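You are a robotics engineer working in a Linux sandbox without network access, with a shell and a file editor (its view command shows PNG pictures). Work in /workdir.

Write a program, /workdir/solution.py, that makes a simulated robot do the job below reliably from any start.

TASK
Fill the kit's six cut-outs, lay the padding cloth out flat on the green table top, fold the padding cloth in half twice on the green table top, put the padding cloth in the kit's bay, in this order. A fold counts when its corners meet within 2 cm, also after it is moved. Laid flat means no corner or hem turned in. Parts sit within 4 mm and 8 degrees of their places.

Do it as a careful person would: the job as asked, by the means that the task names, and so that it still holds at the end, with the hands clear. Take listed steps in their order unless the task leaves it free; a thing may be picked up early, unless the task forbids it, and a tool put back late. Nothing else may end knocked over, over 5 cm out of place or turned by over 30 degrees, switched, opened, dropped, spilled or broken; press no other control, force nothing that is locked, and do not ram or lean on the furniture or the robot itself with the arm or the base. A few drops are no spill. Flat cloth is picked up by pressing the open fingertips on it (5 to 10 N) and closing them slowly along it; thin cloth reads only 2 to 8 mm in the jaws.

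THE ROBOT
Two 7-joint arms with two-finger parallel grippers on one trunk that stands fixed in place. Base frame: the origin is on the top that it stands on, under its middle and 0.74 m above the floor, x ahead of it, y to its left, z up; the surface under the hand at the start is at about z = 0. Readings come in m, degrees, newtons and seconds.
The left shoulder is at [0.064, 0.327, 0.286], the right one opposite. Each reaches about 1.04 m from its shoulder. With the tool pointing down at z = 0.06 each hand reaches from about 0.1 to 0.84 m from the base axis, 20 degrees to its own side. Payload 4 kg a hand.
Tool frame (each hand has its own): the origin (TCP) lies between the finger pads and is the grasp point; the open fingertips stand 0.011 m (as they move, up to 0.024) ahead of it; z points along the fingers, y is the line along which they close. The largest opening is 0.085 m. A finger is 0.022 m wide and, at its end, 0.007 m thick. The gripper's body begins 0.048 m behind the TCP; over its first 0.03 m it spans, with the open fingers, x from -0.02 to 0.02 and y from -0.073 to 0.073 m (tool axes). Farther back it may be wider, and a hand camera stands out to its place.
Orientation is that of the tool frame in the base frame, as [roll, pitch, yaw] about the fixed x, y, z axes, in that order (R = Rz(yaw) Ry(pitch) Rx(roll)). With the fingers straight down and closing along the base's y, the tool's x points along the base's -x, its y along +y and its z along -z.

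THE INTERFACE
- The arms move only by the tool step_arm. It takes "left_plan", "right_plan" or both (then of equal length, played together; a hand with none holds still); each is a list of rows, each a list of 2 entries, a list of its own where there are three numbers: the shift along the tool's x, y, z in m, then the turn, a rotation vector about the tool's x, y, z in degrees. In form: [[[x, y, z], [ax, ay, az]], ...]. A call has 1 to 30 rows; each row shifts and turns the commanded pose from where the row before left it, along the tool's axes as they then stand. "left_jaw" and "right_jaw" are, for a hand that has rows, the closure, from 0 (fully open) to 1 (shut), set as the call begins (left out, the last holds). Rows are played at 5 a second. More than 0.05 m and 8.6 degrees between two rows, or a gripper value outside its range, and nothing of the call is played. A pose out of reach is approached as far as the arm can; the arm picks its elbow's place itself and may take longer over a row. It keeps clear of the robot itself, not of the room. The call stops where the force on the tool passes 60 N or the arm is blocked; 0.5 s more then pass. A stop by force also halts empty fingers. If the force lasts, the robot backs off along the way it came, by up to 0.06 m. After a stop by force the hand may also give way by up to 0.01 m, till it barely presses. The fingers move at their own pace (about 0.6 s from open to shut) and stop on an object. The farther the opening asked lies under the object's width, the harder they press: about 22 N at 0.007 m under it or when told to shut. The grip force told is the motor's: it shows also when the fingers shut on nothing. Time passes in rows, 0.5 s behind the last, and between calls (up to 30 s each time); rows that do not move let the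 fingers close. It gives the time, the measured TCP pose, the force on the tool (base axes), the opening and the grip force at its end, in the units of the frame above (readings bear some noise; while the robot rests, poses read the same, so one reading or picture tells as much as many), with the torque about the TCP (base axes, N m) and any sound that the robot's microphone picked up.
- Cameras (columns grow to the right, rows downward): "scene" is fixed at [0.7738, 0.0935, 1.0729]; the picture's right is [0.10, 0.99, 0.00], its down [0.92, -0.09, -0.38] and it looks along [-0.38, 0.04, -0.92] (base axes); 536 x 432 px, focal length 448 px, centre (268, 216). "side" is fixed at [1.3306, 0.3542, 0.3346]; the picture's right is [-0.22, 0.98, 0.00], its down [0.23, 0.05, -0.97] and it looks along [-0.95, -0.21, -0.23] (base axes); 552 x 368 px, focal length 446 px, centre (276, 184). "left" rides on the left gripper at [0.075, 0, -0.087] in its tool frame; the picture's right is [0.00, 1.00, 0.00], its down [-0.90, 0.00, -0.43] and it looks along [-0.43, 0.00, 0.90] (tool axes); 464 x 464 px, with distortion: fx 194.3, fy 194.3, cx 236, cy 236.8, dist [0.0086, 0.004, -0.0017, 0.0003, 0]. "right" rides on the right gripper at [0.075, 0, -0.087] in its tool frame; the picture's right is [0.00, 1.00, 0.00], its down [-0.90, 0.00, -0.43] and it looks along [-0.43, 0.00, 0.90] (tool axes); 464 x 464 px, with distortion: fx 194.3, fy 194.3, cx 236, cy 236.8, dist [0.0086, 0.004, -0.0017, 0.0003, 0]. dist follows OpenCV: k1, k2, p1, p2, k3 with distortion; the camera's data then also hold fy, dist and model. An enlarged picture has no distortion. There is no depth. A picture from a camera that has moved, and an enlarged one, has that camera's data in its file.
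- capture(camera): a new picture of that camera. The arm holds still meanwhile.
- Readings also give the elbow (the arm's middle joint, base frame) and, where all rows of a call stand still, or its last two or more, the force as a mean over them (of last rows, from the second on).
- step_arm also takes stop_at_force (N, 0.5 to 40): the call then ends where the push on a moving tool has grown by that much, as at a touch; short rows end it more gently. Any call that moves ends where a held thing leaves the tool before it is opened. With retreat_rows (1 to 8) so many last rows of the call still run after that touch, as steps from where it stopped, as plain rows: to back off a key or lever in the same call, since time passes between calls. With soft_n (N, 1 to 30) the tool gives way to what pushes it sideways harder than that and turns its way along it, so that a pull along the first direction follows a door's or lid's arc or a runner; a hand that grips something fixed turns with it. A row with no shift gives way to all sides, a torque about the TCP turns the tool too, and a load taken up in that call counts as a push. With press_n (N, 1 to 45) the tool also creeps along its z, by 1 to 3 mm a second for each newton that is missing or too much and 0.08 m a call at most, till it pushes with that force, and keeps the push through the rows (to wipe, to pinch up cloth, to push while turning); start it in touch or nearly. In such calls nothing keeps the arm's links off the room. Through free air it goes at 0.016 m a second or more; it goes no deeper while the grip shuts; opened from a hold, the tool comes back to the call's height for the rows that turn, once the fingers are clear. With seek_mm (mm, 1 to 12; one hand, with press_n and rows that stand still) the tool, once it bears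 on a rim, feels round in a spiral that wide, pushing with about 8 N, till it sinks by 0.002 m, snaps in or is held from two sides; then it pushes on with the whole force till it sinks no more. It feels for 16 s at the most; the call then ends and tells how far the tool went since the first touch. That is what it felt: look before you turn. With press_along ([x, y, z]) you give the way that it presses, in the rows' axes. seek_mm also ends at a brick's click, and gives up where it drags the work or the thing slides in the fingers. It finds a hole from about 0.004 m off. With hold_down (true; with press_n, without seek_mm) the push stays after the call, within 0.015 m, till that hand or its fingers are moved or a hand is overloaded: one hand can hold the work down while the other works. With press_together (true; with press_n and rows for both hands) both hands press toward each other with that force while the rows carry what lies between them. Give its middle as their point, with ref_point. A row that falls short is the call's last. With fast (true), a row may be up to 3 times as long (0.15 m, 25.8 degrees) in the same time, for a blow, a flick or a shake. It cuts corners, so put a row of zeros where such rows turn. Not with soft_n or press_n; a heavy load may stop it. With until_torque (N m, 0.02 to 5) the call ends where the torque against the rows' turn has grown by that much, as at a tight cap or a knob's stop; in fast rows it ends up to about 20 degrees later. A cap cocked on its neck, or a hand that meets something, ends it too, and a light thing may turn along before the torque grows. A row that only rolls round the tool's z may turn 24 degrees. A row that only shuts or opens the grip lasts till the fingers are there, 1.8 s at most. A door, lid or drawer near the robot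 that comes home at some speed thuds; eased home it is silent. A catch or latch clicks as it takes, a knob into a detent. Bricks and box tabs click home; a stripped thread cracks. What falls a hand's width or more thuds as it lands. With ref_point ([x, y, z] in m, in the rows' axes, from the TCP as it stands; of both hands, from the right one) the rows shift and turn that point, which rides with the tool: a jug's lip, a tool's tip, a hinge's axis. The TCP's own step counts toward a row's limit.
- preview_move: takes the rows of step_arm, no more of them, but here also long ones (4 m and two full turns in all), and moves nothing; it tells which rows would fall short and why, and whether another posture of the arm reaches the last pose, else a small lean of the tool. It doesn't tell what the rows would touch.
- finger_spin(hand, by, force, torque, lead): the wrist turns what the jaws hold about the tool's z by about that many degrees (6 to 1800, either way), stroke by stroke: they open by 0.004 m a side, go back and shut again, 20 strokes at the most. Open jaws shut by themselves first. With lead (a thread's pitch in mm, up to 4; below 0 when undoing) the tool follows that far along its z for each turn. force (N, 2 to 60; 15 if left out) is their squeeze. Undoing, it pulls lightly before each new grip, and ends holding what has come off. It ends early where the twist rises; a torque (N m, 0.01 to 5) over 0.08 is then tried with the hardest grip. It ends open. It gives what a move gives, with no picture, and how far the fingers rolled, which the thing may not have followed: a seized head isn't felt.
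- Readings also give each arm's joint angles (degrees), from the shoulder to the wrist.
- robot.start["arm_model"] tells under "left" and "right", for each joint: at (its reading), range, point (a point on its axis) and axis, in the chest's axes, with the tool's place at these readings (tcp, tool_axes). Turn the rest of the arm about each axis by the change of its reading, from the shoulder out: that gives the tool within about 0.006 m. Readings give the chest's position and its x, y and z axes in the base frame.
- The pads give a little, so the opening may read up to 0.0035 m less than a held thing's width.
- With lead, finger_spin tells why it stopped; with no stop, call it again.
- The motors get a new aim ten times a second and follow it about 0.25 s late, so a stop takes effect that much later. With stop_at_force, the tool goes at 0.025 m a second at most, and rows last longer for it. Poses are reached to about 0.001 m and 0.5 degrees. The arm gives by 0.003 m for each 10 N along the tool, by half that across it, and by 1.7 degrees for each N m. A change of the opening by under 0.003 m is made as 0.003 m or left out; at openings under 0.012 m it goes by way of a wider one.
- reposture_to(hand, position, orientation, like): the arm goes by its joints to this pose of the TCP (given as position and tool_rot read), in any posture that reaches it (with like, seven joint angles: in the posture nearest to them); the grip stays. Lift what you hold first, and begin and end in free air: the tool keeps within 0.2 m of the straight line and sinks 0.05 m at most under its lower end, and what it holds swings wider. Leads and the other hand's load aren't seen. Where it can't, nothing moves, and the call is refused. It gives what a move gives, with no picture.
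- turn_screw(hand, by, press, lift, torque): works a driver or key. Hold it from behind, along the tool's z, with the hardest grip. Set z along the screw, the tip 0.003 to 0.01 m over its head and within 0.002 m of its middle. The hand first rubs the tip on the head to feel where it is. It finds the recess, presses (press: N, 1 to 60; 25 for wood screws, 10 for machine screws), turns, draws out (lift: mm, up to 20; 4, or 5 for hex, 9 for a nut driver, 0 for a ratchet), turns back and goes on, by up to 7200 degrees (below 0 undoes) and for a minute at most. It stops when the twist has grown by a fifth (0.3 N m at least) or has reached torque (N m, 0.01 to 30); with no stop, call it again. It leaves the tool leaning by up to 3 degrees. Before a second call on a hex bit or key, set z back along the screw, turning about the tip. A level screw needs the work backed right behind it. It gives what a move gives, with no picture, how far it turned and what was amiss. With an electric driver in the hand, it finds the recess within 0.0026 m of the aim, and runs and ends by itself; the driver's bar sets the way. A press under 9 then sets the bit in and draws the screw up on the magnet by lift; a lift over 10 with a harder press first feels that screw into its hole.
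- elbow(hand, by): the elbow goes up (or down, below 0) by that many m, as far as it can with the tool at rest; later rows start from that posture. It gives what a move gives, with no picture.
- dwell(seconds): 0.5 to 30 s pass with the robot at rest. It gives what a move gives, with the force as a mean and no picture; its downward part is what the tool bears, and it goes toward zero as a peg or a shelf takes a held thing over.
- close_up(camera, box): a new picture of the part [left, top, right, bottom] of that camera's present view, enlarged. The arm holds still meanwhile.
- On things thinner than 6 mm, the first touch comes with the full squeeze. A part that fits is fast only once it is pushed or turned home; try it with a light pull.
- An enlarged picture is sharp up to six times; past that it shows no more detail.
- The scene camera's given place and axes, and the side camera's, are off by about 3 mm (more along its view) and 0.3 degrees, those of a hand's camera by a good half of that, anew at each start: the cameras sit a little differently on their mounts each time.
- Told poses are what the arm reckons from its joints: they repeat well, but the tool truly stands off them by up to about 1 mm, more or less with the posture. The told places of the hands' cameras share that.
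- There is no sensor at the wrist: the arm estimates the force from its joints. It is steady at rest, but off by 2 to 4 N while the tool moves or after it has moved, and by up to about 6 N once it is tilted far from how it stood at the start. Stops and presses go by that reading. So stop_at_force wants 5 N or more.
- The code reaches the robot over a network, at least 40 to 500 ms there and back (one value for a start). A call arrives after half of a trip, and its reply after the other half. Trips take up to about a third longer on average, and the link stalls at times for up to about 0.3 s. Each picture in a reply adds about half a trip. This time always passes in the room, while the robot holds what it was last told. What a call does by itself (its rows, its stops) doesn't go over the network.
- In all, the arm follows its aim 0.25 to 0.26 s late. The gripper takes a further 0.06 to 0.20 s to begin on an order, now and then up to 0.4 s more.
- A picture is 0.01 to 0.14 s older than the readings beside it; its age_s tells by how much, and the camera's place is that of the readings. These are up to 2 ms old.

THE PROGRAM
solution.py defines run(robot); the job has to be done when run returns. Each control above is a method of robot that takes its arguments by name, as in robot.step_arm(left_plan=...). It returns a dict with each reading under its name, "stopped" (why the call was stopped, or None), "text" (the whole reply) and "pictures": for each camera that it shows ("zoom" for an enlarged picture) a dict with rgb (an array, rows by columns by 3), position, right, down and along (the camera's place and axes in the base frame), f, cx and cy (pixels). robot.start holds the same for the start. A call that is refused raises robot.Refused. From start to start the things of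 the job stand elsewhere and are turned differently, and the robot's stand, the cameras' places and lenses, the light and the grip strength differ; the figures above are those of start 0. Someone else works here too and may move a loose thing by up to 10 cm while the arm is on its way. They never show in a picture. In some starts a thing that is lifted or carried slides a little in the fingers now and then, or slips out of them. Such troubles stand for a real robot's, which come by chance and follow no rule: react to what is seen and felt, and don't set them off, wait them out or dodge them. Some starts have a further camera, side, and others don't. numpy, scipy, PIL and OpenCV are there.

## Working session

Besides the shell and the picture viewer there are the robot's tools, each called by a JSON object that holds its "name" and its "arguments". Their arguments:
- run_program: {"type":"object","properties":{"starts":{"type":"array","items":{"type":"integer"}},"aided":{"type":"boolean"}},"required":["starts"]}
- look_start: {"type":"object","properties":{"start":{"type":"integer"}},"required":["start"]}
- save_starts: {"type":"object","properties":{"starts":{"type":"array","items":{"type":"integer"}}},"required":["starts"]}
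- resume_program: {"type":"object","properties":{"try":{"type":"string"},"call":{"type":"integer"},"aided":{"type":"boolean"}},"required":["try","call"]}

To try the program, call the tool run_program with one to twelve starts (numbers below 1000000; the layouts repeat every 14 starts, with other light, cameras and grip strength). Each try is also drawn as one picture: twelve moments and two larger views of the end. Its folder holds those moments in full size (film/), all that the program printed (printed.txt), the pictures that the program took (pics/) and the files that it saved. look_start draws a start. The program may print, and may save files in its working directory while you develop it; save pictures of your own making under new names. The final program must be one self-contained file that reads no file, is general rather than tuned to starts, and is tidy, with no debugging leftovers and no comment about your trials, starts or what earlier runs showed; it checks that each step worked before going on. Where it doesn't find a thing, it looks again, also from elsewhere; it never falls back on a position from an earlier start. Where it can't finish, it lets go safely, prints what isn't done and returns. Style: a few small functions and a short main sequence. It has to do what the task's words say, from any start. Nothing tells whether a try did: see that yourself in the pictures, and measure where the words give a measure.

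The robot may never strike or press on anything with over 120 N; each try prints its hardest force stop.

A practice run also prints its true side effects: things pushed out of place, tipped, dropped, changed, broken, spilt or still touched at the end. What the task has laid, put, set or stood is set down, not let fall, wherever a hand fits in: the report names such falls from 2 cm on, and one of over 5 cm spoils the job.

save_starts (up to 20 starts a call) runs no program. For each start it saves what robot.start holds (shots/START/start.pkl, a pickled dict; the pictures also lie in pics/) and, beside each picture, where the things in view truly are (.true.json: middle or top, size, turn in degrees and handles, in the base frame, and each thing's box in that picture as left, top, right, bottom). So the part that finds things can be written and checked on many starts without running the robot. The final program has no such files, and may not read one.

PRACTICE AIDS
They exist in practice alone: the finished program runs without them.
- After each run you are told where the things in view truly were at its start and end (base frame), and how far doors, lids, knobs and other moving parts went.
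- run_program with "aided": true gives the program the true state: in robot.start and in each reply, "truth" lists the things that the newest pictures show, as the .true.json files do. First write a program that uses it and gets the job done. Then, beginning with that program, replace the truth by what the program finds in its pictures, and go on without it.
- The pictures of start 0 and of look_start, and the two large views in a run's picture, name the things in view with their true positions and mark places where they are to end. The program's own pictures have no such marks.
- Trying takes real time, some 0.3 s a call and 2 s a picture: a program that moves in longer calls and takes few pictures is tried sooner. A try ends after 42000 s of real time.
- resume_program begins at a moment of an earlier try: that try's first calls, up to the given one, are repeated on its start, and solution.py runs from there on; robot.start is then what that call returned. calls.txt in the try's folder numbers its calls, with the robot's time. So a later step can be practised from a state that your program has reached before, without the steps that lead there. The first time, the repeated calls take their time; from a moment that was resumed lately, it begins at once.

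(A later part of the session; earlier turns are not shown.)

```bash
cd /workdir && cat src/g_spread.py src/h_fold.py dev/x7.py; cat dev/build.sh dev/sm.sh dev/vw.py dev/last.sh
```

```text
# ---------------------------------------------------------------- laying the cloth out flat

def flank_grips(outline):
    """Grips inside the cloth's two flanks, the wider first: hung from there, a roll comes undone."""
    spans = length(outline[:, None] - outline)
    first, second = outline[list(np.unravel_index(spans.argmax(), spans.shape))]
    axis = heading(second - first)
    along, across = turned(outline - (first + second) / 2, -axis).T
    inner = abs(along) < 0.3 * spans.max()
    grips = []
    for side in sorted((1, -1), key=lambda each: -max(each * across[inner])):
        point = outline[inner][np.argmax((side * across - 0.1 * abs(along))[inner])]
        near = outline[length(outline - point) < 0.07]
        depth = np.clip(np.ptp(across[inner]) / 2.5, 0.025, 0.05)
        grips.append((point + depth * unit(heading(near.mean(0) - point)), axis + 90))
    return grips


def take_up(rig, outline, attempt):
    """Pinches the heaped cloth; gives the hand that has it, or None."""
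    grips = flank_grips(outline) + [(corner.tip + 0.045 * inward(corner), heading(inward(corner)))
                                    for corner in corners(outline)]
    grips = [grip for grip in grips if min(length(grip[0]), *(reach(each, grip[0]) for each in SIDE)) > 0.13]
    if not grips:
        raise Failed("the cloth lies where no hand gets at it")
    grip = grips[attempt % len(grips)]
    hand = min(SIDE, key=lambda each: abs(reach(each, grip[0]) - 0.47))
    rig.park(OTHER[hand])
    dev.log("take", hand, grip, dev.which(grip[0]))  #dev
    return hand if pinch(rig, stance(rig, {hand: grip}), steps=1 + attempt) else None


def draw_out(rig, work, hand):
    """Hangs the cloth from one hand and draws it along the table; gives the corner that trails."""
    lane, yaw = np.array([0, SIDE[hand]]), 180 - 90 * SIDE[hand]
    centre = work.xy + (0.01, 0)
    rig.go(hand, Pose(rig.pose(hand).xy, 0.12), step=0.025)
    if not holding(rig, [hand]):
        return None
    rig.travel(hand, Pose(centre - 0.05 * lane, 0.44, yaw), Pose(centre - 0.19 * lane, 0.44, yaw), step=0.035, settle=5)
    dev.log("  gap", rig.gap(hand)); dev.cl("hang"); dev.peek(rig, "side")  #dev
    rig.go(hand, *[Pose(centre + along * lane, z) for along, z in ((-0.06, 0.3), (0.14, 0.09), (0.21, 0.05))], step=0.025)
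    dev.cl("drawn")  #dev
    if not holding(rig, [hand]):
        return None
    outline = view_cloth(rig, OTHER[hand], centre - 0.06 * lane, 0.2, SIDE[hand] * 45)
    found = [] if outline is None else corners(outline)
    return max(found, key=lambda corner: length(corner.tip - rig.pose(hand).xy), default=None)


def unfurl(rig, work, outline, attempt):
    """Lays the cloth down hanging from two far points, which leaves a whole hem free."""
    hand = take_up(rig, outline, attempt)
    for last in (False, False, True):
        corner = hand and draw_out(rig, work, hand)
        if not corner:
            return
        other, held = OTHER[hand], rig.pose(hand).xy
        dev.log("trailing", corner.tip, corner.angle, length(corner.tip - held), dev.which(corner.tip), [wrap(heading(w) - heading(held - corner.tip)) for w in (corner.behind, corner.ahead)])  #dev
        xy = corner.tip + 0.07 * min(corner.behind, corner.ahead, key=lambda way: way[0])
        xy += 0.022 * unit(heading(held - xy))
        if not pinch(rig, stance(rig, {other: (xy, heading(held - xy) + 90)}), steps=2):
            return
        if length(corner.tip - held) > 0.3 or last:
            line = rig.pose("left").xy - rig.pose("right").xy
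            lay(rig, SIDE, wrap(90 - heading(line)), Place(np.array([work.xy[0] - 0.08, 0.02]), 180), 0.25, run_up=0.02)
            return
        let_go(rig, [hand])
        rig.park(hand)
        hand = other


def free_hem(outline, facing):
    """How unlike a whole hem the likeliest edge is, and its two corners."""
    options = []
    for first, second in itertools.permutations(corners(outline), 2):
        chord = second.tip - first.tip
        between = np.roll(outline, -first.index, 0)[:(second.index - first.index) % len(outline)]
        if 0.24 < length(chord) < 0.33 and len(between) * SPACING < 0.42:
            bends = [abs(wrap(heading(way) - heading(chord))) for way in (first.ahead, -second.behind)]
            cost = (abs(first.angle - 90) + abs(second.angle - 90) + sum(bends) / 2) / 40
            cost += abs(length(chord) - 0.305) / 0.03 + abs(cross(between - first.tip, chord)).max() / 0.025
            cost += (1 - unit(heading(chord) - 90) @ unit(facing)) / 4
            options.append((cost, first, second))
    return min(options, key=lambda option: option[0], default=(np.inf, None, None))


def shake_out(rig, work, first, second):
    """Takes the cloth up by the two corners of a hem and lays it down open."""
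    grips = share_out(*[(corner.tip + 0.017 * (corner.ahead + corner.behind), heading(along))
                        for corner, along in ((first, first.ahead), (second, second.behind))])
    facing = heading(second.tip - first.tip) - 90
    turn = wrap(work.yaw + 90 - heading(grips["left"][0] - grips["right"][0]))
    way = work.yaw + 180 * (abs(wrap(facing + turn - work.yaw)) > 90)
    dev.log("hem", first.tip, second.tip, first.angle, second.angle, dev.which(first.tip), dev.which(second.tip), "way", way, "turn", turn)  #dev
    end = Place(work.xy + (CLOTH / 2 - 0.017) * unit(way), way)
    if (pinch(rig, stance(rig, grips, turn, work.xy), 0.042, steps=2)
            and lay(rig, SIDE, turn, end, CLOTH - 0.017, span=CLOTH - 0.055, run_up=0.045)):
        rig.grip(SIDE, 0, rows=4, press_n=4)
        wider = {hand: [Pose(rig.pose(hand).xy + 0.026 * SIDE[hand] * unit(work.yaw + 90), rig.pose(hand).z)] for hand in SIDE}
        rig.move(wider, step=0.01, gap=0.052, press_n=4)
        rig.rise(SIDE, HOVER_Z, step=0.02)


def brush_corner(rig, tip, centre):
    """Holds the cloth down with one hand while the other brushes a curled corner outward."""
    out = unit(heading(tip - centre))
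    start, anchor = tip - 0.065 * out, centre - 0.06 * out
    poses = stance(rig, share_out((start, heading(out)), (anchor, heading(out))))
    hand = min(SIDE, key=lambda each: length(poses[each].xy - start))
    poses[hand] = poses[hand]._replace(z=TOUCH_Z + 0.002)
    if come_down(rig, poses, 0):
        rig.grip([OTHER[hand]], 0, rows=4, press_n=4, hold_down=True)
        rig.go(hand, Pose(tip + 0.012 * out, poses[hand].z), step=0.008)
    dev.cl("brushed")  #dev
    rig.rise([hand], HOVER_Z, step=0.02)
    rig.rise(SIDE, HOVER_Z, step=0.02)


def stretch_hem(rig, first, second):
    """Presses on the two ends of a hem and draws them apart."""
    along = heading(second - first)
    inset = turned([(0.012, 0.015), (-0.012, 0.015)], along)
    poses = stance(rig, share_out((first + inset[0], along), (second + inset[1], along)))
    by = max(CLOTH - length(second - first), 0) + 0.012
    if come_down(rig, poses, 0):
        rig.grip(SIDE, 0, rows=4, press_n=4)
        rig.move({hand: [Pose(pose.xy + by / 2 * unit(heading(pose.xy - poses[OTHER[hand]].xy)), rig.pose(hand).z)]
                  for hand, pose in poses.items()}, step=0.004, settle=1, press_n=4)
    rig.rise(SIDE, 0.06, step=0.012)
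    dev.cl("stretched %.0f" % (by * 1000))  #dev


def smooth(rig, work, outline):
    """Takes curls and bumps out of the open cloth; gives its outline and whether it then lies flat."""
    stretched, brushed = [], []
    while area(outline) > 0.8 * CLOTH ** 2:
        square, ends = frame(outline), tips(outline)
        missing, hems = length(square - ends), sides(ends)
        dev.log("frame", np.round(sides(square) * 1000), np.round(length(square[:2] - square[2:]) * 1000), "hems", np.round(hems * 1000), "missing", np.round(missing * 1000))  #dev
        ways = [round(wrap(heading(ends[(i + 1) % 4] - ends[i]) - work.yaw) / 90) % 4 for i in range(4)]
        slack = [i for i in np.argsort(hems) if stretched.count(ways[i]) < (2 if hems[i] < CLOTH - 0.012 else 1)]
        worst = missing.argmax()
        if missing[worst] > 0.016:
            if missing[worst] > 0.07 or brushed.count(ways[worst]) == 2:
                break
            brushed.append(ways[worst])
            brush_corner(rig, square[worst], square.mean(0))
        elif slack:
            stretched.append(ways[slack[0]])
            stretch_hem(rig, ends[slack[0]], ends[(slack[0] + 1) % 4])
        else:
            return outline, hems.min() > CLOTH - 0.015
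        before, outline = area(outline), survey(rig, middle(outline))
        dev.cl("survey area %.2f" % (area(outline) / CLOTH ** 2))  #dev
        if area(outline) < before - 0.015 * CLOTH ** 2:
            break
    return outline, False


def spread(rig, work, near):
    """Opens the cloth out flat and square on the table; gives its corners."""
    misses, before = 0, None
    for attempt in range(dev.TRIES):
        outline = survey(rig, near)
        misses = misses + 1 if before is not None and length(middle(outline) - before) < 0.02 else 0
        before = middle(outline)
        dev.cl("SURVEY %d area %.2f" % (attempt, area(outline) / CLOTH ** 2))  #dev
        outline, flat = smooth(rig, work, outline)
        if flat:
            return frame(outline)
        cost, first, second = free_hem(outline, 0)
        dev.log("hem cost", cost)  #dev
        if cost < 3.5 and area(outline) > 0.38 * CLOTH ** 2:
            shake_out(rig, work, first, second)
        else:
            unfurl(rig, work, outline, misses)
        let_go(rig, SIDE)
        near = work.xy
    raise Failed("the cloth could not be laid out flat")


# ---------------------------------------------------------------- folding and packing

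FOLD_PINCH = 0.048


def facing_first(points, way):
    """The four corners rolled round so that the first two are those of the side that faces a way."""
    leading = max(range(4), key=lambda i: unit(heading(points[(i + 1) % 4] - points[i]) - 90) @ unit(way))
    return np.roll(points, -leading, 0)


def slip_off(rig, hands, way):
    """Lets a laid fold out of the jaws without pushing its top layer back."""
    poses = {hand: rig.pose(hand) for hand in hands}
    rig.move({hand: [Pose(pose.xy + 0.006 * unit(way), pose.z)] for hand, pose in poses.items()}, gap=0.018, settle=3)
    rig.move({hand: [Pose(pose.xy + 0.016 * unit(way), pose.z + 0.04)] for hand, pose in poses.items()}, step=0.01)
    dev.cl("released")  #dev


def fold(rig, points, way, layers):
    """Lifts the cloth by its middle line, so that the halves hang together, and lays it down again."""
    for _ in range(4):
        a, b, c, d = facing_first(points, way)
        centre, line = points.mean(0), heading(b + c - a - d)
        apart = (length(b + c - a - d) / 4 - 0.021) * unit(line)
        poses = stance(rig, share_out((centre + apart, line + 90), (centre - apart, line + 90)))
        end = Place(centre + 0.095 * unit(line - 90), line - 90)
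        dev.log("fold at", centre, line, dev.foldcheck(centre, line))  #dev
        if pinch(rig, poses, FOLD_PINCH, layers):
            if lay(rig, SIDE, 0, end, length(a + b - c - d) / 4):
                slip_off(rig, SIDE, end.yaw)
            break
        let_go(rig, SIDE)
        points = frame(survey(rig, centre))
    let_go(rig, SIDE)


def pack(rig, tray, points, way, variant):
    """Takes the folded cloth up by its last fold, which wraps all layers, and lays it in the bay."""
    a, b, c, d = facing_first(points, way)
    facing, depth = heading(b - a) - 90, length(a + b - c - d) / 2
    bay = tray.xy + turned(BAY.mean(0), tray.yaw)
    if variant == 0:
        xy, goal = (a + b) / 2 - 0.008 * unit(facing), tray.yaw
        end = Place(bay + (depth / 2 - 0.01) * unit(goal), goal)
    else:
        depth, facing, goal = length(a - c) - 0.025, heading(a - c), tray.yaw - 45
        xy = a - 0.022 * unit(facing)
        end = Place(bay + (depth / 2 - 0.02) * unit(goal), goal)
    turn = wrap(goal - facing)
    poses = stance(rig, {"left": (xy, facing)}, turn, bay)
    if pinch(rig, poses, FOLD_PINCH, 2) and lay(rig, ["left"], turn, end, depth, run_up=0.03, floor=BAY_FLOOR, clear=0.06):
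        slip_off(rig, ["left"], end.yaw)
    let_go(rig, ["left"])

def parts(rig,tray):
    calibrate(rig,tray)
    for kind in KINDS:
        for rows in (ROWS,ROWS[::-1]):
            dev.log('FILL',kind.name,rows[0])
            try: tray=fill(rig,tray,kind,rows)
            except Failed as e: dev.log('FAILED',e); rig.grip(SIDE,0.06); rig.park('left'); rig.park('right')
    return tray
def run(robot):
    rig=Rig(robot); dev.RESUMED[0]=robot.start['time']>1; rig.park('right'); rig.park('left')
    V=int(abs(robot.start['right_position'][2])*1e4)
    try:
        tray=find_tray(rig); dev.YAW[0]=wrap(tray.yaw,10,90)
        if not dev.RESUMED[0]: tray=parts(rig,tray)
        rig.park('left'); dev.log('CLOTH calls',dev.N,'real',dev.time.time()-dev.T0)
        work=work_place(rig,tray); dev.log('work',work,'variant',V%2)
        F=spread(rig,work,work.xy); dev.log('FLAT calls',dev.N); dev.cl('FLAT')
        def meas(tag,near,r):
            o=survey(rig,near,r); F=frame(o); dev.cl(tag); dev.result(tag); R=cv2.minAreaRect(np.float32(o)*1000)
            dev.log('frame',np.round(sides(F)*1000),'rect',np.round(R[1]),'missing',[round(1000*length(o-q).min()) for q in F],'calls',dev.N)
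            if max(R[1])>(340 if tag=='fold1' else 190) or min(R[1])>190: raise Failed('bad '+tag)
            return F
        fold(rig,F,work.yaw,1); F=meas('fold1',F.mean(0)+0.02*unit(work.yaw),0.24)
        fold(rig,F,work.yaw+90,2); F=meas('fold2',F.mean(0)+0.02*unit(work.yaw+90),0.2)
        pack(rig,tray,F,work.yaw+90,V%2); F=meas('bay',tray.xy+turned(BAY.mean(0),tray.yaw),0.2); rig.park('left')
    except Failed as e: dev.log('FAILED',e)
    dev.log('real',dev.time.time()-dev.T0)
#!/bin/bash
# build.sh MAIN : library parts + a main file, with dev hooks
cd /workdir; { echo "import sys; sys.path.insert(0,'/workdir/dev'); import dev"; cat src/[a-y]_*.py; } > dev/S.py
cat dev/S.py $1 > solution.py; python3 -m py_compile solution.py
#!/bin/bash
# sm.sh RUN [pattern] : compact summary of the cloth stage
for d in $(ls -d /workdir/runs/$1_* | sort -t t -k3 -n); do echo "== $(basename $d) $(tail -1 $d/calls.txt) $(tail -1 $d/printed.txt | cut -c1-150)"; grep -E "${2:-FAILED|CLOTH|SURVEY|RESULT|short|stopped|FLAT|real}" $d/log.txt | sed -E 's/(\([-0-9]+ [-0-9]+ [-0-9]+\) ){4}//' | cut -c1-${3:-130}; done
# vw.py COLS SIZE [tags] run...   montage of kept cloth views
import sys; sys.path.insert(0,'/workdir/dev')
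from S import *
import glob,os
def tile(r,size,name):
    if r['tag']=='peek':
        im=np.asarray(r['pic']['rgb']); h,w=im.shape[:2]; k=size/max(h,w); o=np.zeros((size,size,3),np.uint8); im=cv2.resize(im,(int(w*k),int(h*k)),interpolation=cv2.INTER_AREA); o[:im.shape[0],:im.shape[1]]=im
    else:
        p=Picture(r['pic']); c=r['c']; half=r['half']
        if r.get('outline') is not None and os.environ.get('FIT','1')=='1':
            c=middle(r['outline']); half=length(r['outline']-c).max()+0.025
        g=np.dstack(np.meshgrid(np.arange(size),np.arange(size)))*(2*half/size)-half
        xy=c+np.dstack([g[...,1],g[...,0]])   # x down, y right
        o=np.exp(np.nan_to_num(p.colours(raised(xy,r.get('z',0.002)),0.4))); o=np.clip(o*215/np.percentile(o[...,0],97),0,255).astype(np.uint8).copy()
        px=lambda q:tuple(np.round((np.array(q[:2])-c+half)[::-1]*size/2/half).astype(int).tolist())
        if r.get('outline') is not None and os.environ.get('OUT','1')=='1':
            for q in r['outline'][::4]: cv2.circle(o,px(q),0,(0,0,255),-1)
            for k in corners(r['outline']): cv2.circle(o,px(k.tip),2,(0,255,255),-1)
        for t in r['truth'] or []:
            if t['name']=='padding cloth':
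                for i,q in enumerate(t['own_corners']): cv2.circle(o,px(q),1,(255,0,0),-1); cv2.putText(o,str(i),px(q),0,0.4,(255,0,0),1)
    cv2.putText(o,'%s t%d'%(name,r['reading']['time']),(2,11),0,0.4,(255,255,255),1); return o
cols,size,tags=int(sys.argv[1]),int(sys.argv[2]),sys.argv[3].split(',')
T=[]
for a in sys.argv[4:]:
    a,_,sl=a.partition('@')
    for d in sorted(glob.glob('/workdir/runs/'+a),key=lambda d:(d.split('_start')[0],int(d.split('start')[-1]))):
        L=[r for r in dev.load(d) if r['tag'] in tags]
        if sl: L=eval('L[%s]'%sl); L=L if isinstance(L,list) else [L]
        T+=[tile(r,size,d.split('start')[-1]) for r in L]
        if os.environ.get('ROW'): T+=[T[0]*0]*(-len(T)%cols)
T+=[T[0]*0]*(-len(T)%cols)
dev.save('/workdir/dev/m1.png',np.vstack([np.hstack(T[i:i+cols]) for i in range(0,len(T),cols)]))
#!/bin/bash
d=$(ls -d /workdir/runs/* | tail -1); echo $d; cat $d/log.txt | cut -c1-220; tail -1 $d/calls.txt; date
```

```bash
cd /workdir && cat src/c_kit.py src/d_fill.py; cat dev/dev.py
```

```text
# ---------------------------------------------------------------- the kit and its parts

def circle(radius):
    return radius * unit(np.arange(0, 360, 10)).T


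def box(x0, x1, y0, y1):
    return np.array([[x0, y0], [x1, y0], [x1, y1], [x0, y1]])


def angle_shape(size, thickness):
    low, high, inner = -size / 2, size / 2, thickness - size / 2
    return np.array([[low, low], [high, low], [high, inner], [inner, inner], [inner, high], [low, high]])


def plate_edges():
    """The outer sides and the ends of a buckle's two side plates."""
    sides = [((0.017 * s, y), (s, 0)) for s in (1, -1) for y in np.linspace(-0.02, 0.02, 13)]
    ends = [((x * s, 0.024 * e), (0, e))
            for s in (1, -1) for e in (1, -1) for x in (0.0149, 0.0153, 0.0157)]
    return tuple(np.array(column, float) for column in zip(*sides + ends))


Place = namedtuple("Place", "xy yaw")
Kind = namedtuple("Kind", "name colour drawing edges top foot width grip_z grasps hole slot")
COIL = Kind(
    name="coil", colour="orange", drawing=[(circle(0.027), 1), (circle(0.004), 0)],
    edges=edge_samples(circle(0.004)), top=0.025, foot=0.025, width=0.055, grip_z=0.029,
    grasps=[Place((0, 0), 90), Place((0, 0), 270)], hole=circle(0.0287), slot=-0.0664)
BUCKLE = Kind(
    name="buckle", colour="grey",
    drawing=[(box(-0.017, 0.017, -0.023, 0.023), 0.7), (box(-0.013, 0.013, -0.011, 0.017), -0.5),
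             (box(-0.013, 0.013, -0.017, -0.011), -1.5)],
    edges=plate_edges(), top=0.016, foot=0.004, width=0.034, grip_z=0.031,
    grasps=[Place((0, 0), 90), Place((0, 0), 270)], hole=box(-0.018, 0.018, -0.025, 0.025), slot=0.0065)
GUARD = Kind(
    name="guard", colour="red", drawing=[(angle_shape(0.04, 0.005), 1)],
    edges=edge_samples(angle_shape(0.04, 0.005)), top=0.035, foot=0.0, width=0.005, grip_z=0.0375,
    grasps=[Place((-0.0175, 0.005), 90), Place((-0.0175, 0.005), 270),
            Place((0.005, -0.0175), 0), Place((0.005, -0.0175), 180)],
    hole=angle_shape(0.042, 0.007), slot=0.0752)
KINDS = (COIL, BUCKLE, GUARD)
ROWS = (-0.1405, -0.0718)
TRAY, BAY = box(-0.115, 0.115, -0.185, 0.185), box(-0.108, 0.108, -0.027, 0.179)
FOAM_TOP, HOLE_FLOOR, BAY_FLOOR, CARRY_Z = 0.024, 0.016, 0.004, 0.096
VIEWS = (Pose((0.52, 0.14), 0.33, 180), Pose((0.42, 0.02), 0.3, 90), Pose((0.53, 0.42), 0.35, 215),
         Pose((0.5, 0.2), 0.3, 270), Pose((0.38, -0.12), 0.3, 150), Pose((0.68, 0.3), 0.3, 150))


def views(rig):
    """Yields pictures of the table from one viewpoint after another."""
    for view in VIEWS:
        pose = rig.pose("left")
        outside = shoulder("left") - max(reach("left", pose.xy), 0.4) * unit(easy_yaw("left", pose.xy))
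        rig.go("left", Pose(pose.xy, max(pose.z, 0.13)), Pose(outside, max(pose.z, 0.16)), view, gap=0.0)
        if rig.balance("left"):
            yield rig.picture("left")


def find_tray(rig):
    """The tray's place, from its grey foam with the cut-outs and the blue bay beside that."""
    drawing = [(TRAY, 1), (BAY, -1)] + [(kind.hole + (kind.slot, row), 0) for kind in KINDS for row in ROWS]
    for picture in views(rig):
        plan = Plan(picture, (0.45, 0.3), 0.6, 0.003, FOAM_TOP)
        score, xy, yaw = next(plan.matches(1.0 * plan.mask("grey") - plan.mask("blue"), drawing, range(0, 360, 3)))
        dev.log("tray", score, xy, yaw)  #dev
        if score > 0.62:
            return Place(xy, yaw)
    raise Failed("the kit's tray was not found")


def in_tray(tray, xy):
    return bool(np.all(abs(turned(xy - tray.xy, -tray.yaw)) < TRAY.max(0)))


def ground(tray, xy):
    """The height of what a loose part would stand on at a place."""
    if not in_tray(tray, xy):
        return 0.0
    return FOAM_TOP if turned(xy - tray.xy, -tray.yaw)[1] < -0.028 else BAY_FLOOR


def slot_place(tray, kind, row):
    return Place(tray.xy + turned((kind.slot, row), tray.yaw), tray.yaw)


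def part_matches(plan, kind, step):
    feature = np.clip(plan.light, -1.5, 0.7) if kind is BUCKLE else plan.mask(kind.colour)
    return plan.matches(feature, kind.drawing, [0] if kind is COIL else range(0, 360, step))


def spot_parts(picture, kind, tray):
    """Yields the score and rough place of whatever looks like a loose part of a kind."""
    plan = Plan(picture, (0.4, 0.15), 0.5, 0.002, kind.top * 0.8)
    table = plan.mask("green") | plan.mask("yellow")
    foreign = np.any([plan.mask(each) for each in ("orange", "red", "yellow") if each != kind.colour], 0)
    for score, xy, _ in itertools.islice(part_matches(plan, kind, 15), 25):
        distance = length(plan.xy - xy)
        core, ring = distance < 0.02, abs(distance - 0.048) < 0.012
        if score < 0.35 or table[core].mean() > 0.8 or kind is BUCKLE and foreign[core].mean() > 0.12:
            continue
        if xy[0] < 0.04 or length(xy) < 0.1:
            continue
        if in_tray(tray, xy):
            yield score - (0.5 if ground(tray, xy) == FOAM_TOP or kind is BUCKLE else 0), xy
        elif table[ring].mean() > 0.5:
            yield score, xy


def loose_parts(rig, kind, tray, stray):
    """Yields places to try for a loose part, each with its picture; doubtful ones come last."""
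    doubtful = []
    for picture in views(rig):
        if stray is not None:
            yield stray, picture
            stray = None
        for score, xy in spot_parts(picture, kind, tray):
            if score > 0.55:
                yield xy, picture
            else:
                doubtful.append((score, xy, picture))
    for _, xy, picture in sorted(doubtful, key=lambda spot: -spot[0])[:10]:
        yield xy, picture


def free_spot(picture, near):
    """A bare place on the table that both hands get to."""
    plan = Plan(picture, (0.4, 0.1), 0.4, 0.004)
    bare = cv2.morphologyEx(plan.mask("green").astype(np.uint8), cv2.MORPH_CLOSE, plan.disc(0.004))
    room = cv2.distanceTransform(bare, cv2.DIST_L2, 5) * plan.cell
    room *= (abs(reach("left", plan.xy) - 0.48) < 0.13) & (abs(reach("right", plan.xy) - 0.5) < 0.17)
    if room.max() < 0.045:
        raise Failed("there is no bare place on the table to set a part down")
    merit = np.minimum(room, 0.07) - 0.03 * length(plan.xy - near)
    return plan.xy.reshape(-1, 2)[merit.argmax()]


def measure_part(picture, kind, guess, radius, base):
    """The exact place of an upright part near a guess, or None."""
    score, xy, yaw = next(part_matches(Plan(picture, guess, radius, 0.001, base + kind.top), kind, 4))
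    xy, yaw, share = fit_edges(picture, kind.edges, xy, yaw, base + kind.top, base + kind.foot, 0.35)
    measure_part.dbg = score, share  #dev
    if kind is BUCKLE:  # the black gap beside the cam tells its two ends apart
        across = np.linspace((-0.009, -0.0145), (0.009, -0.0145), 9)
        ends = picture.colours(raised(xy + turned([across, -across], yaw), base + kind.top))
        yaw += 180 * (ends[0].mean() > ends[1].mean())
    return Place(xy, yaw) if score > 0.4 and share > 0.55 and score + share > 1.15 else None


def measure_hole(picture, kind, guess, radius):
    """An empty cut-out's exact place, or None."""
    plan = Plan(picture, guess.xy, radius, 0.001, FOAM_TOP)
    score, xy, yaw = next(plan.matches(plan.light, [(kind.hole, -1)], guess.yaw + np.arange(-6, 7, 2)))
    xy, yaw, share = fit_edges(picture, edge_samples(kind.hole), xy, yaw, FOAM_TOP, FOAM_TOP, 0.1)
    measure_hole.dbg = score, share  #dev
    return Place(xy, guess.yaw if kind is COIL else yaw) if score > 0.6 and share > 0.5 else None


# ---------------------------------------------------------------- filling the cut-outs

CARRY_STEP = 0.018


def opening(kind):
    return kind.width + 0.02


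def choose_grasp(rig, hand, picture, kind, part, base, slot):
    """The grasp with most room for fingers and wrist: TCP pose, grasp, whether cloth is in its way."""
    plan = Plan(picture, part.xy, 0.06, 0.001, base + 0.012)
    own = plan.grown(plan.within(part.xy + turned(kind.drawing[0][0], part.yaw)), 0.008)
    clutter, cloth = plan.seen & ~own & ~plan.mask("green"), plan.mask("yellow")
    cloth = cv2.morphologyEx(cloth.astype(np.uint8), cv2.MORPH_OPEN, plan.disc(0.002)) > 0
    span = opening(kind) / 2 + 0.009
    options = []
    for yaw, grasp in itertools.product(range(0, 180, 15) if kind is COIL else [part.yaw], kind.grasps):
        xy = part.xy + turned(grasp.xy, yaw)
        pose = Pose(xy, base + kind.grip_z, fitting_yaw(hand, xy, yaw + grasp.yaw))
        swept = plan.within(xy + turned(box(-0.014, 0.014, -span, span), pose.yaw))
        cost = clutter[swept].sum() / 20 + cloth[swept].sum() / 2 + strain(hand, xy, pose.yaw)
        cost += abs(pose.yaw - rig.pose(hand).yaw) / 150
        cost += strain(hand, slot.xy, fitting_yaw(hand, slot.xy, slot.yaw + grasp.yaw)) if hand == "left" else 0
        options.append((cost, pose, grasp, cloth[swept].sum() > 20))
    options.sort(key=lambda option: option[0])
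    near_body = min(reach(each, part.xy) for each in SIDE) < 0.24 or length(part.xy) < 0.22
    for _, pose, grasp, covered in options[:8]:
        if not near_body or rig.can({hand: [pose._replace(z=CARRY_Z), pose]}):
            return pose, grasp, covered
    raise Failed(f"a {kind.name} lies where the hand cannot get at it")


def study(rig, hand, kind, xy, base, slot):
    """Looks at a part until the hand has measured it from the yaw at which it will take it."""
    yaw, radius = fitting_yaw(hand, xy, rig.pose(hand).yaw), 0.08
    yaw = np.clip(yaw, easy_yaw(hand, xy) - 60, easy_yaw(hand, xy) + 60)
    for _ in range(5):
        picture = rig.look(hand, raised(xy, base + kind.top), yaw, radius)
        part = measure_part(picture, kind, xy, radius, base)
        dev.log("  study", hand, kind.name, xy, yaw, part, measure_part.dbg); dev.keep("part", name=kind.name, c=xy)  #dev
        if part is None:
            return None
        pose, grasp, covered = choose_grasp(rig, hand, picture, kind, part, base, slot)
        if radius < 0.08 and length(part.xy - xy) < 0.005 and (abs(pose.yaw - yaw) < 16 or hand == "right"):
            break
        xy, yaw, radius = part.xy, pose.yaw if hand == "left" else yaw, 0.058
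    return part, pose, grasp, covered


def take(rig, hand, kind, part, pose, base):
    """Takes a part up; gives how far along the fingers' width it sits off the TCP, or None."""
    rig.go(hand, pose._replace(z=rig.pose(hand).z), pose._replace(z=base + kind.top + 0.038), gap=opening(kind))
    again = measure_part(rig.picture(hand, raised(part.xy, base + kind.top), 0.06), kind, part.xy, 0.06, base)
    dev.log("  again", None if again is None else (again.xy - part.xy) * 1000, measure_part.dbg); dev.keep("again", name=kind.name, c=part.xy)  #dev
    if again and length(again.xy - part.xy) > 0.008:
        return None
    if rig.go(hand, pose, step=0.005, stop_at_force=8):
        along = (pose.xy - rig.pose(hand).xy) @ unit(pose.yaw)
        rig.grip([hand], 0)
        dev.log("  grip", rig.gap(hand), along * 1000, dev.inhand(rig, hand))  #dev
        if abs(rig.gap(hand) - kind.width) < 0.0035 and rig.rise([hand], CARRY_Z + base):
            return along
    rig.grip([hand], opening(kind))
    rig.rise([hand], CARRY_Z + base)
    return None


def holds(rig, hand, kind):
    return abs(rig.gap(hand) - kind.width) < 0.0035


def set_down(rig, hand, kind, xy):
    """Stands the held part on a bare place of the table."""
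    yaw = np.clip(rig.pose(hand).yaw, easy_yaw(hand, xy) - 120, easy_yaw(hand, xy) + 120)
    rig.travel(hand, Pose(xy, rig.pose(hand).z, yaw), Pose(xy, kind.grip_z + 0.02), step=CARRY_STEP)
    if holds(rig, hand, kind):
        rig.go(hand, Pose(xy, kind.grip_z - 0.002), step=0.004, stop_at_force=6)
    rig.grip([hand], opening(kind))
    rig.rise([hand], CARRY_Z)


def calibrate(rig, tray):
    """Sees one cut-out from two opposite yaws: half the difference is the left camera's own error."""
    slot = slot_place(tray, COIL, ROWS[0])
    yaws = easy_yaw("left", slot.xy) + np.array([-90, 90])
    holes = [measure_hole(rig.look("left", raised(slot.xy, FOAM_TOP), yaw, 0.058), COIL, slot, 0.058)
             for yaw in yaws]
    if all(holes):
        rig.bias["left"] += turned(holes[0].xy - holes[1].xy, -yaws[0]) / 2
    dev.log("bias", rig.bias["left"] * 1000)  #dev


def fetch(rig, tray, kind, slot, stray):
    """Tries to get a loose part into the left hand; gives the grasp, its offset and a bare place."""
    for xy, picture in loose_parts(rig, kind, tray, stray):
        spare, base = free_spot(picture, xy), ground(tray, xy)
        hand = "left" if reach("left", xy) > 0.275 else "right"
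        if hand == "right":
            rig.park("left", np.clip(easy_yaw("left", xy) - 125, 20, 55))
            rig.go("right", Pose(spare, 0.3, 200), gap=0.0)
            rig.balance("right")
        found = study(rig, hand, kind, xy, base, slot)
        if found and xy is not stray and min(length(found[0].xy - slot_place(tray, kind, row).xy) for row in ROWS) < 0.01:
            found = None
        if found:
            part, pose, grasp, covered = found
            if covered: dev.log("COVERED")  #dev
            along = take(rig, hand, kind, part, pose, base)
            if along is not None and hand == "left" and base < FOAM_TOP:
                return grasp, along, spare
            if along is not None:
                set_down(rig, hand, kind, spare)
        if hand == "right":
            rig.park(hand)
        if found:
            return None
    raise Failed(f"no loose {kind.name} was found")


def find_hole(rig, kind, grasp, slots):
    """The first empty one of some cut-outs, seen from the yaw at which the part will go in."""
    for slot in slots:
        yaw = fitting_yaw("left", slot.xy, slot.yaw + grasp.yaw)
        picture = rig.look("left", raised(slot.xy, FOAM_TOP), yaw, 0.058, step=CARRY_STEP)
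        hole = measure_hole(picture, kind, slot, 0.058)
        dev.log("  hole", None if hole is None else ((hole.xy - slot.xy) * 1000, hole.yaw), measure_hole.dbg); dev.keep("hole", name=kind.name, c=slot.xy)  #dev
        if hole:
            return hole
    return None


def insert(rig, kind, grasp, along, hole):
    """Touches the held part down at and round a cut-out until it sinks below the rim, and lets go."""
    yaw = fitting_yaw("left", hole.xy, hole.yaw + grasp.yaw)
    seat = Pose(hole.xy + turned(grasp.xy, hole.yaw) - along * unit(yaw), HOLE_FLOOR + kind.grip_z, yaw)
    clear = seat.z + 0.018
    rig.go("left", seat._replace(z=CARRY_Z), seat._replace(z=clear), step=CARRY_STEP)
    rings = [*0.0013 * unit(np.arange(0, 360, 60)).T, *0.0025 * unit(np.arange(20, 380, 45)).T]
    rim, sunk = seat.z + FOAM_TOP - HOLE_FLOOR, False
    for offset in [(0, 0), (0, 0.004), (0, 0), *rings, (0, 0)]:
        if sunk or not holds(rig, "left", kind):
            break
        spot = seat._replace(xy=seat.xy + turned(offset, yaw))
        rig.go("left", rig.pose("left")._replace(z=clear), spot._replace(z=clear))
        dev.log("  above", turned(rig.pose("left").xy - seat.xy, -yaw) * 1000, rig.pose("left").yaw - yaw, dev.inhand(rig, "left"))  #dev
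        rig.go("left", spot._replace(z=seat.z - 0.003), step=0.0013, stop_at_force=6)
        sunk, rim = rig.pose("left").z < rim - 0.0055, max(rim, rig.pose("left").z)
        dev.log("  TAP", np.array(offset) * 1000, (rig.pose("left").z - seat.z) * 1000)  #dev
    if sunk:
        rig.grip(["left"], kind.width + 0.012)
    rig.rise(["left"], CARRY_Z + 0.01)
    return sunk


def fill(rig, tray, kind, rows):
    """Puts a loose part into the first empty cut-out for its kind; gives the tray's place."""
    stray = None
    for _ in range(8):
        slots = [slot_place(tray, kind, row) for row in rows]
        held, stray = fetch(rig, tray, kind, slots[0], stray), None
        if not held:
            continue
        grasp, along, spare = held
        hole = find_hole(rig, kind, grasp, slots)
        sunk = hole and holds(rig, "left", kind) and insert(rig, kind, grasp, along, hole)
        if not sunk and holds(rig, "left", kind):
            set_down(rig, "left", kind, spare)
        elif hole:
            picture = rig.look("left", raised(hole.xy, HOLE_FLOOR + kind.top), rig.pose("left").yaw, 0.055)
            part = measure_part(picture, kind, hole.xy, 0.055, HOLE_FLOOR)
            dev.log("  seated", None if part is None else (turned(part.xy - hole.xy, -hole.yaw) * 1000, wrap(part.yaw - hole.yaw)), measure_part.dbg, dev.nearest(hole.xy)); dev.keep("seated", name=kind.name, c=hole.xy)  #dev
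            if part and sunk and length(part.xy - hole.xy) < 0.0038:
                return tray
            stray = part and part.xy
        tray = find_tray(rig)
    raise Failed(f"a {kind.name} could not be seated")
import numpy as np, pickle, time, cv2
truth=None; T0=time.time(); arms=None; N=[0]; last=None
np.set_printoptions(precision=4,suppress=True,linewidth=200)
def fmt(a):
    if isinstance(a,(float,np.floating)): return '%.4g'%a
    if isinstance(a,(tuple,list)): return '['+' '.join(map(fmt,a))+']'
    if isinstance(a,dict): return '{'+' '.join(f'{k}:{fmt(v)}' for k,v in a.items())+'}'
    return str(a)
def log(*a):
    with open('log.txt','a') as f: print('%5.0f'%(arms.reading['time'] if arms else 0),*map(fmt,a),file=f)
def called(a,control,reply):
    global truth,arms,last
    arms=a; N[0]+=1
    if 'truth' in reply: truth=reply['truth']
    if control in('close_up','capture'): last=list(reply['pictures'].values())[0]
    if reply['stopped'] and 'as was asked' not in reply['stopped']: log('   stopped:',reply['stopped'][:130])
def things(name): return [t for t in truth or [] if t['name']==name]
def keep(tag,**k):
    r={x:v for x,v in arms.reading.items() if x not in('pictures','text','truth')}
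    with open('data.pkl','ab') as f: pickle.dump(dict(tag=tag,pic=last,truth=truth,reading=r,**k),f)
def load(d):
    L=[]
    with open(d+'/data.pkl','rb') as f:
        while True:
            try: L.append(pickle.load(f))
            except EOFError: return L
def save(name,rgb): cv2.imwrite(name,np.clip(rgb,0,255).astype(np.uint8)[...,::-1] if rgb.ndim==3 else np.clip(rgb,0,255).astype(np.uint8))
def short(a,paths):
    for h,p in paths.items():
        q=a.pose(h); e=np.linalg.norm(np.hstack(q)[:3]-np.hstack(p[-1][:2]))
        if e>0.0135: log('   short',h,e,np.hstack(p[-1][:2]),p[-1].yaw,'at',np.hstack(q),a.reading[h+'_joint angles'])
PARTS=('lashing coil','small cam buckle','edge guard')
def nearest(xy):
    L=[t for t in truth or [] if t['name'] in PARTS]
    if not L: return None
    t=min(L,key=lambda t:np.linalg.norm(np.array(t['centre'][:2])-xy)); return t['centre'],t['yaw'],t['tilt']
def inhand(rig,h):
    p=rig.pose(h); t=nearest(p.xy)
    if t is None: return None
    d=np.array(t[0][:2])-p.xy; y=np.radians(p.yaw); return np.round(1000*np.array([d@[np.cos(y),np.sin(y)],d@[-np.sin(y),np.cos(y)],p.z-t[0][2]]),1),t[2]
def cloth():
    t=things('padding cloth'); return np.array(t[0]['own_corners']) if t else None
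YAW=[45]
def cl(tag=''):
    t=things('padding cloth')
    if not t: log('  #',tag,'not in view'); return None
    t=t[0]; C=np.array(t['own_corners']); y=np.radians(YAW[0]); U=np.c_[C[:,:2]@[np.cos(y),np.sin(y)],C[:,:2]@[-np.sin(y),np.cos(y)],C[:,2]]
    d=lambda i,j:int(round(1000*np.linalg.norm(C[i]-C[j])))
    log('  #',tag,' '.join('(%d %d %d)'%tuple(np.round(p*1000)) for p in U),'open',t['lies_open'],'top',t['top_z'],'sides',[d(i,(i+1)%4) for i in range(4)],'diag',[d(0,2),d(1,3)]); return C
def snap(rig,cam='scene',rad=0.24,c=None):
    p=rig.call('capture',camera=cam)['pictures'][cam] if cam not in CAM else CAM[cam]; CAM[cam]=p
    if c is None:
        t=things('padding cloth'); c=t[0]['centre'] if t else [0.33,0.04,0]
    d=np.array(c)-p['position']; z=d@p['along']; u=p['cx']+p['f']*(d@p['right'])/z; v=p['cy']+p['f']*(d@p['down'])/z; k=p['f']*rad/z; H,W=p['rgb'].shape[:2]
    rig.call('close_up',camera=cam,box=[float(np.clip(x,0,n)) for x,n in((u-k,W),(v-k,H),(u+k,W),(v+k,H))])
CAM={}
def uv(u,v): y=np.radians(YAW[0]); return u*np.array([np.cos(y),np.sin(y)])+v*np.array([-np.sin(y),np.cos(y)])
LASTC=[None]
def which(xy):
    C=cloth()
    if C is None: return None
    d=np.linalg.norm(C[:,:2]-xy,axis=1); return 'c%d@%dmm'%(d.argmin(),d.min()*1000)
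TRIES=5
def peek(rig,cam,depth=0.3):
    if cam not in rig.robot.start['pictures'] and cam not in CAM and not RESUMED[0]: return
    try: snap(rig,cam,0.06+0.7*depth)
    except Exception as e: return
    keep('peek')
RESUMED=[False]
def foldcheck(centre,line):
    C=cloth()
    if C is None: return None
    y=np.radians(line); d=C[:,:2]-centre; n=d@[np.sin(y),-np.cos(y)]; e=d@[np.cos(y),np.sin(y)]
    return 'n',np.round(n*1000),'e',np.round(e*1000)
def result(tag):
    C=cloth()
    if C is None: return log('RESULT',tag,'not seen')
    D=np.linalg.norm(C[:,None]-C,axis=2)*1000
    if tag=='fold1': log('RESULT',tag,sorted(np.round(D[np.triu_indices(4,1)]))[:2])
    else: log('RESULT',tag,'max',round(D.max()))
def variant():
    import os
    p='/workdir/dev/counter'; n=int(open(p).read()); open(p,'w').write(str(n+1)); return n
```

```bash
cd /workdir && ROW=1 python3 dev/vw.py 12 165 cloth '060_start0@:12' '060_start1@:12' '060_start2@:12' '060_start3@:12' '060_start4@:12' '060_start5@:12'; ls runs | grep 060
```

```text
060_start0
060_start1
060_start10
060_start12
060_start13
060_start2
060_start3
060_start4
060_start5
060_start6
060_start7
060_start9
```

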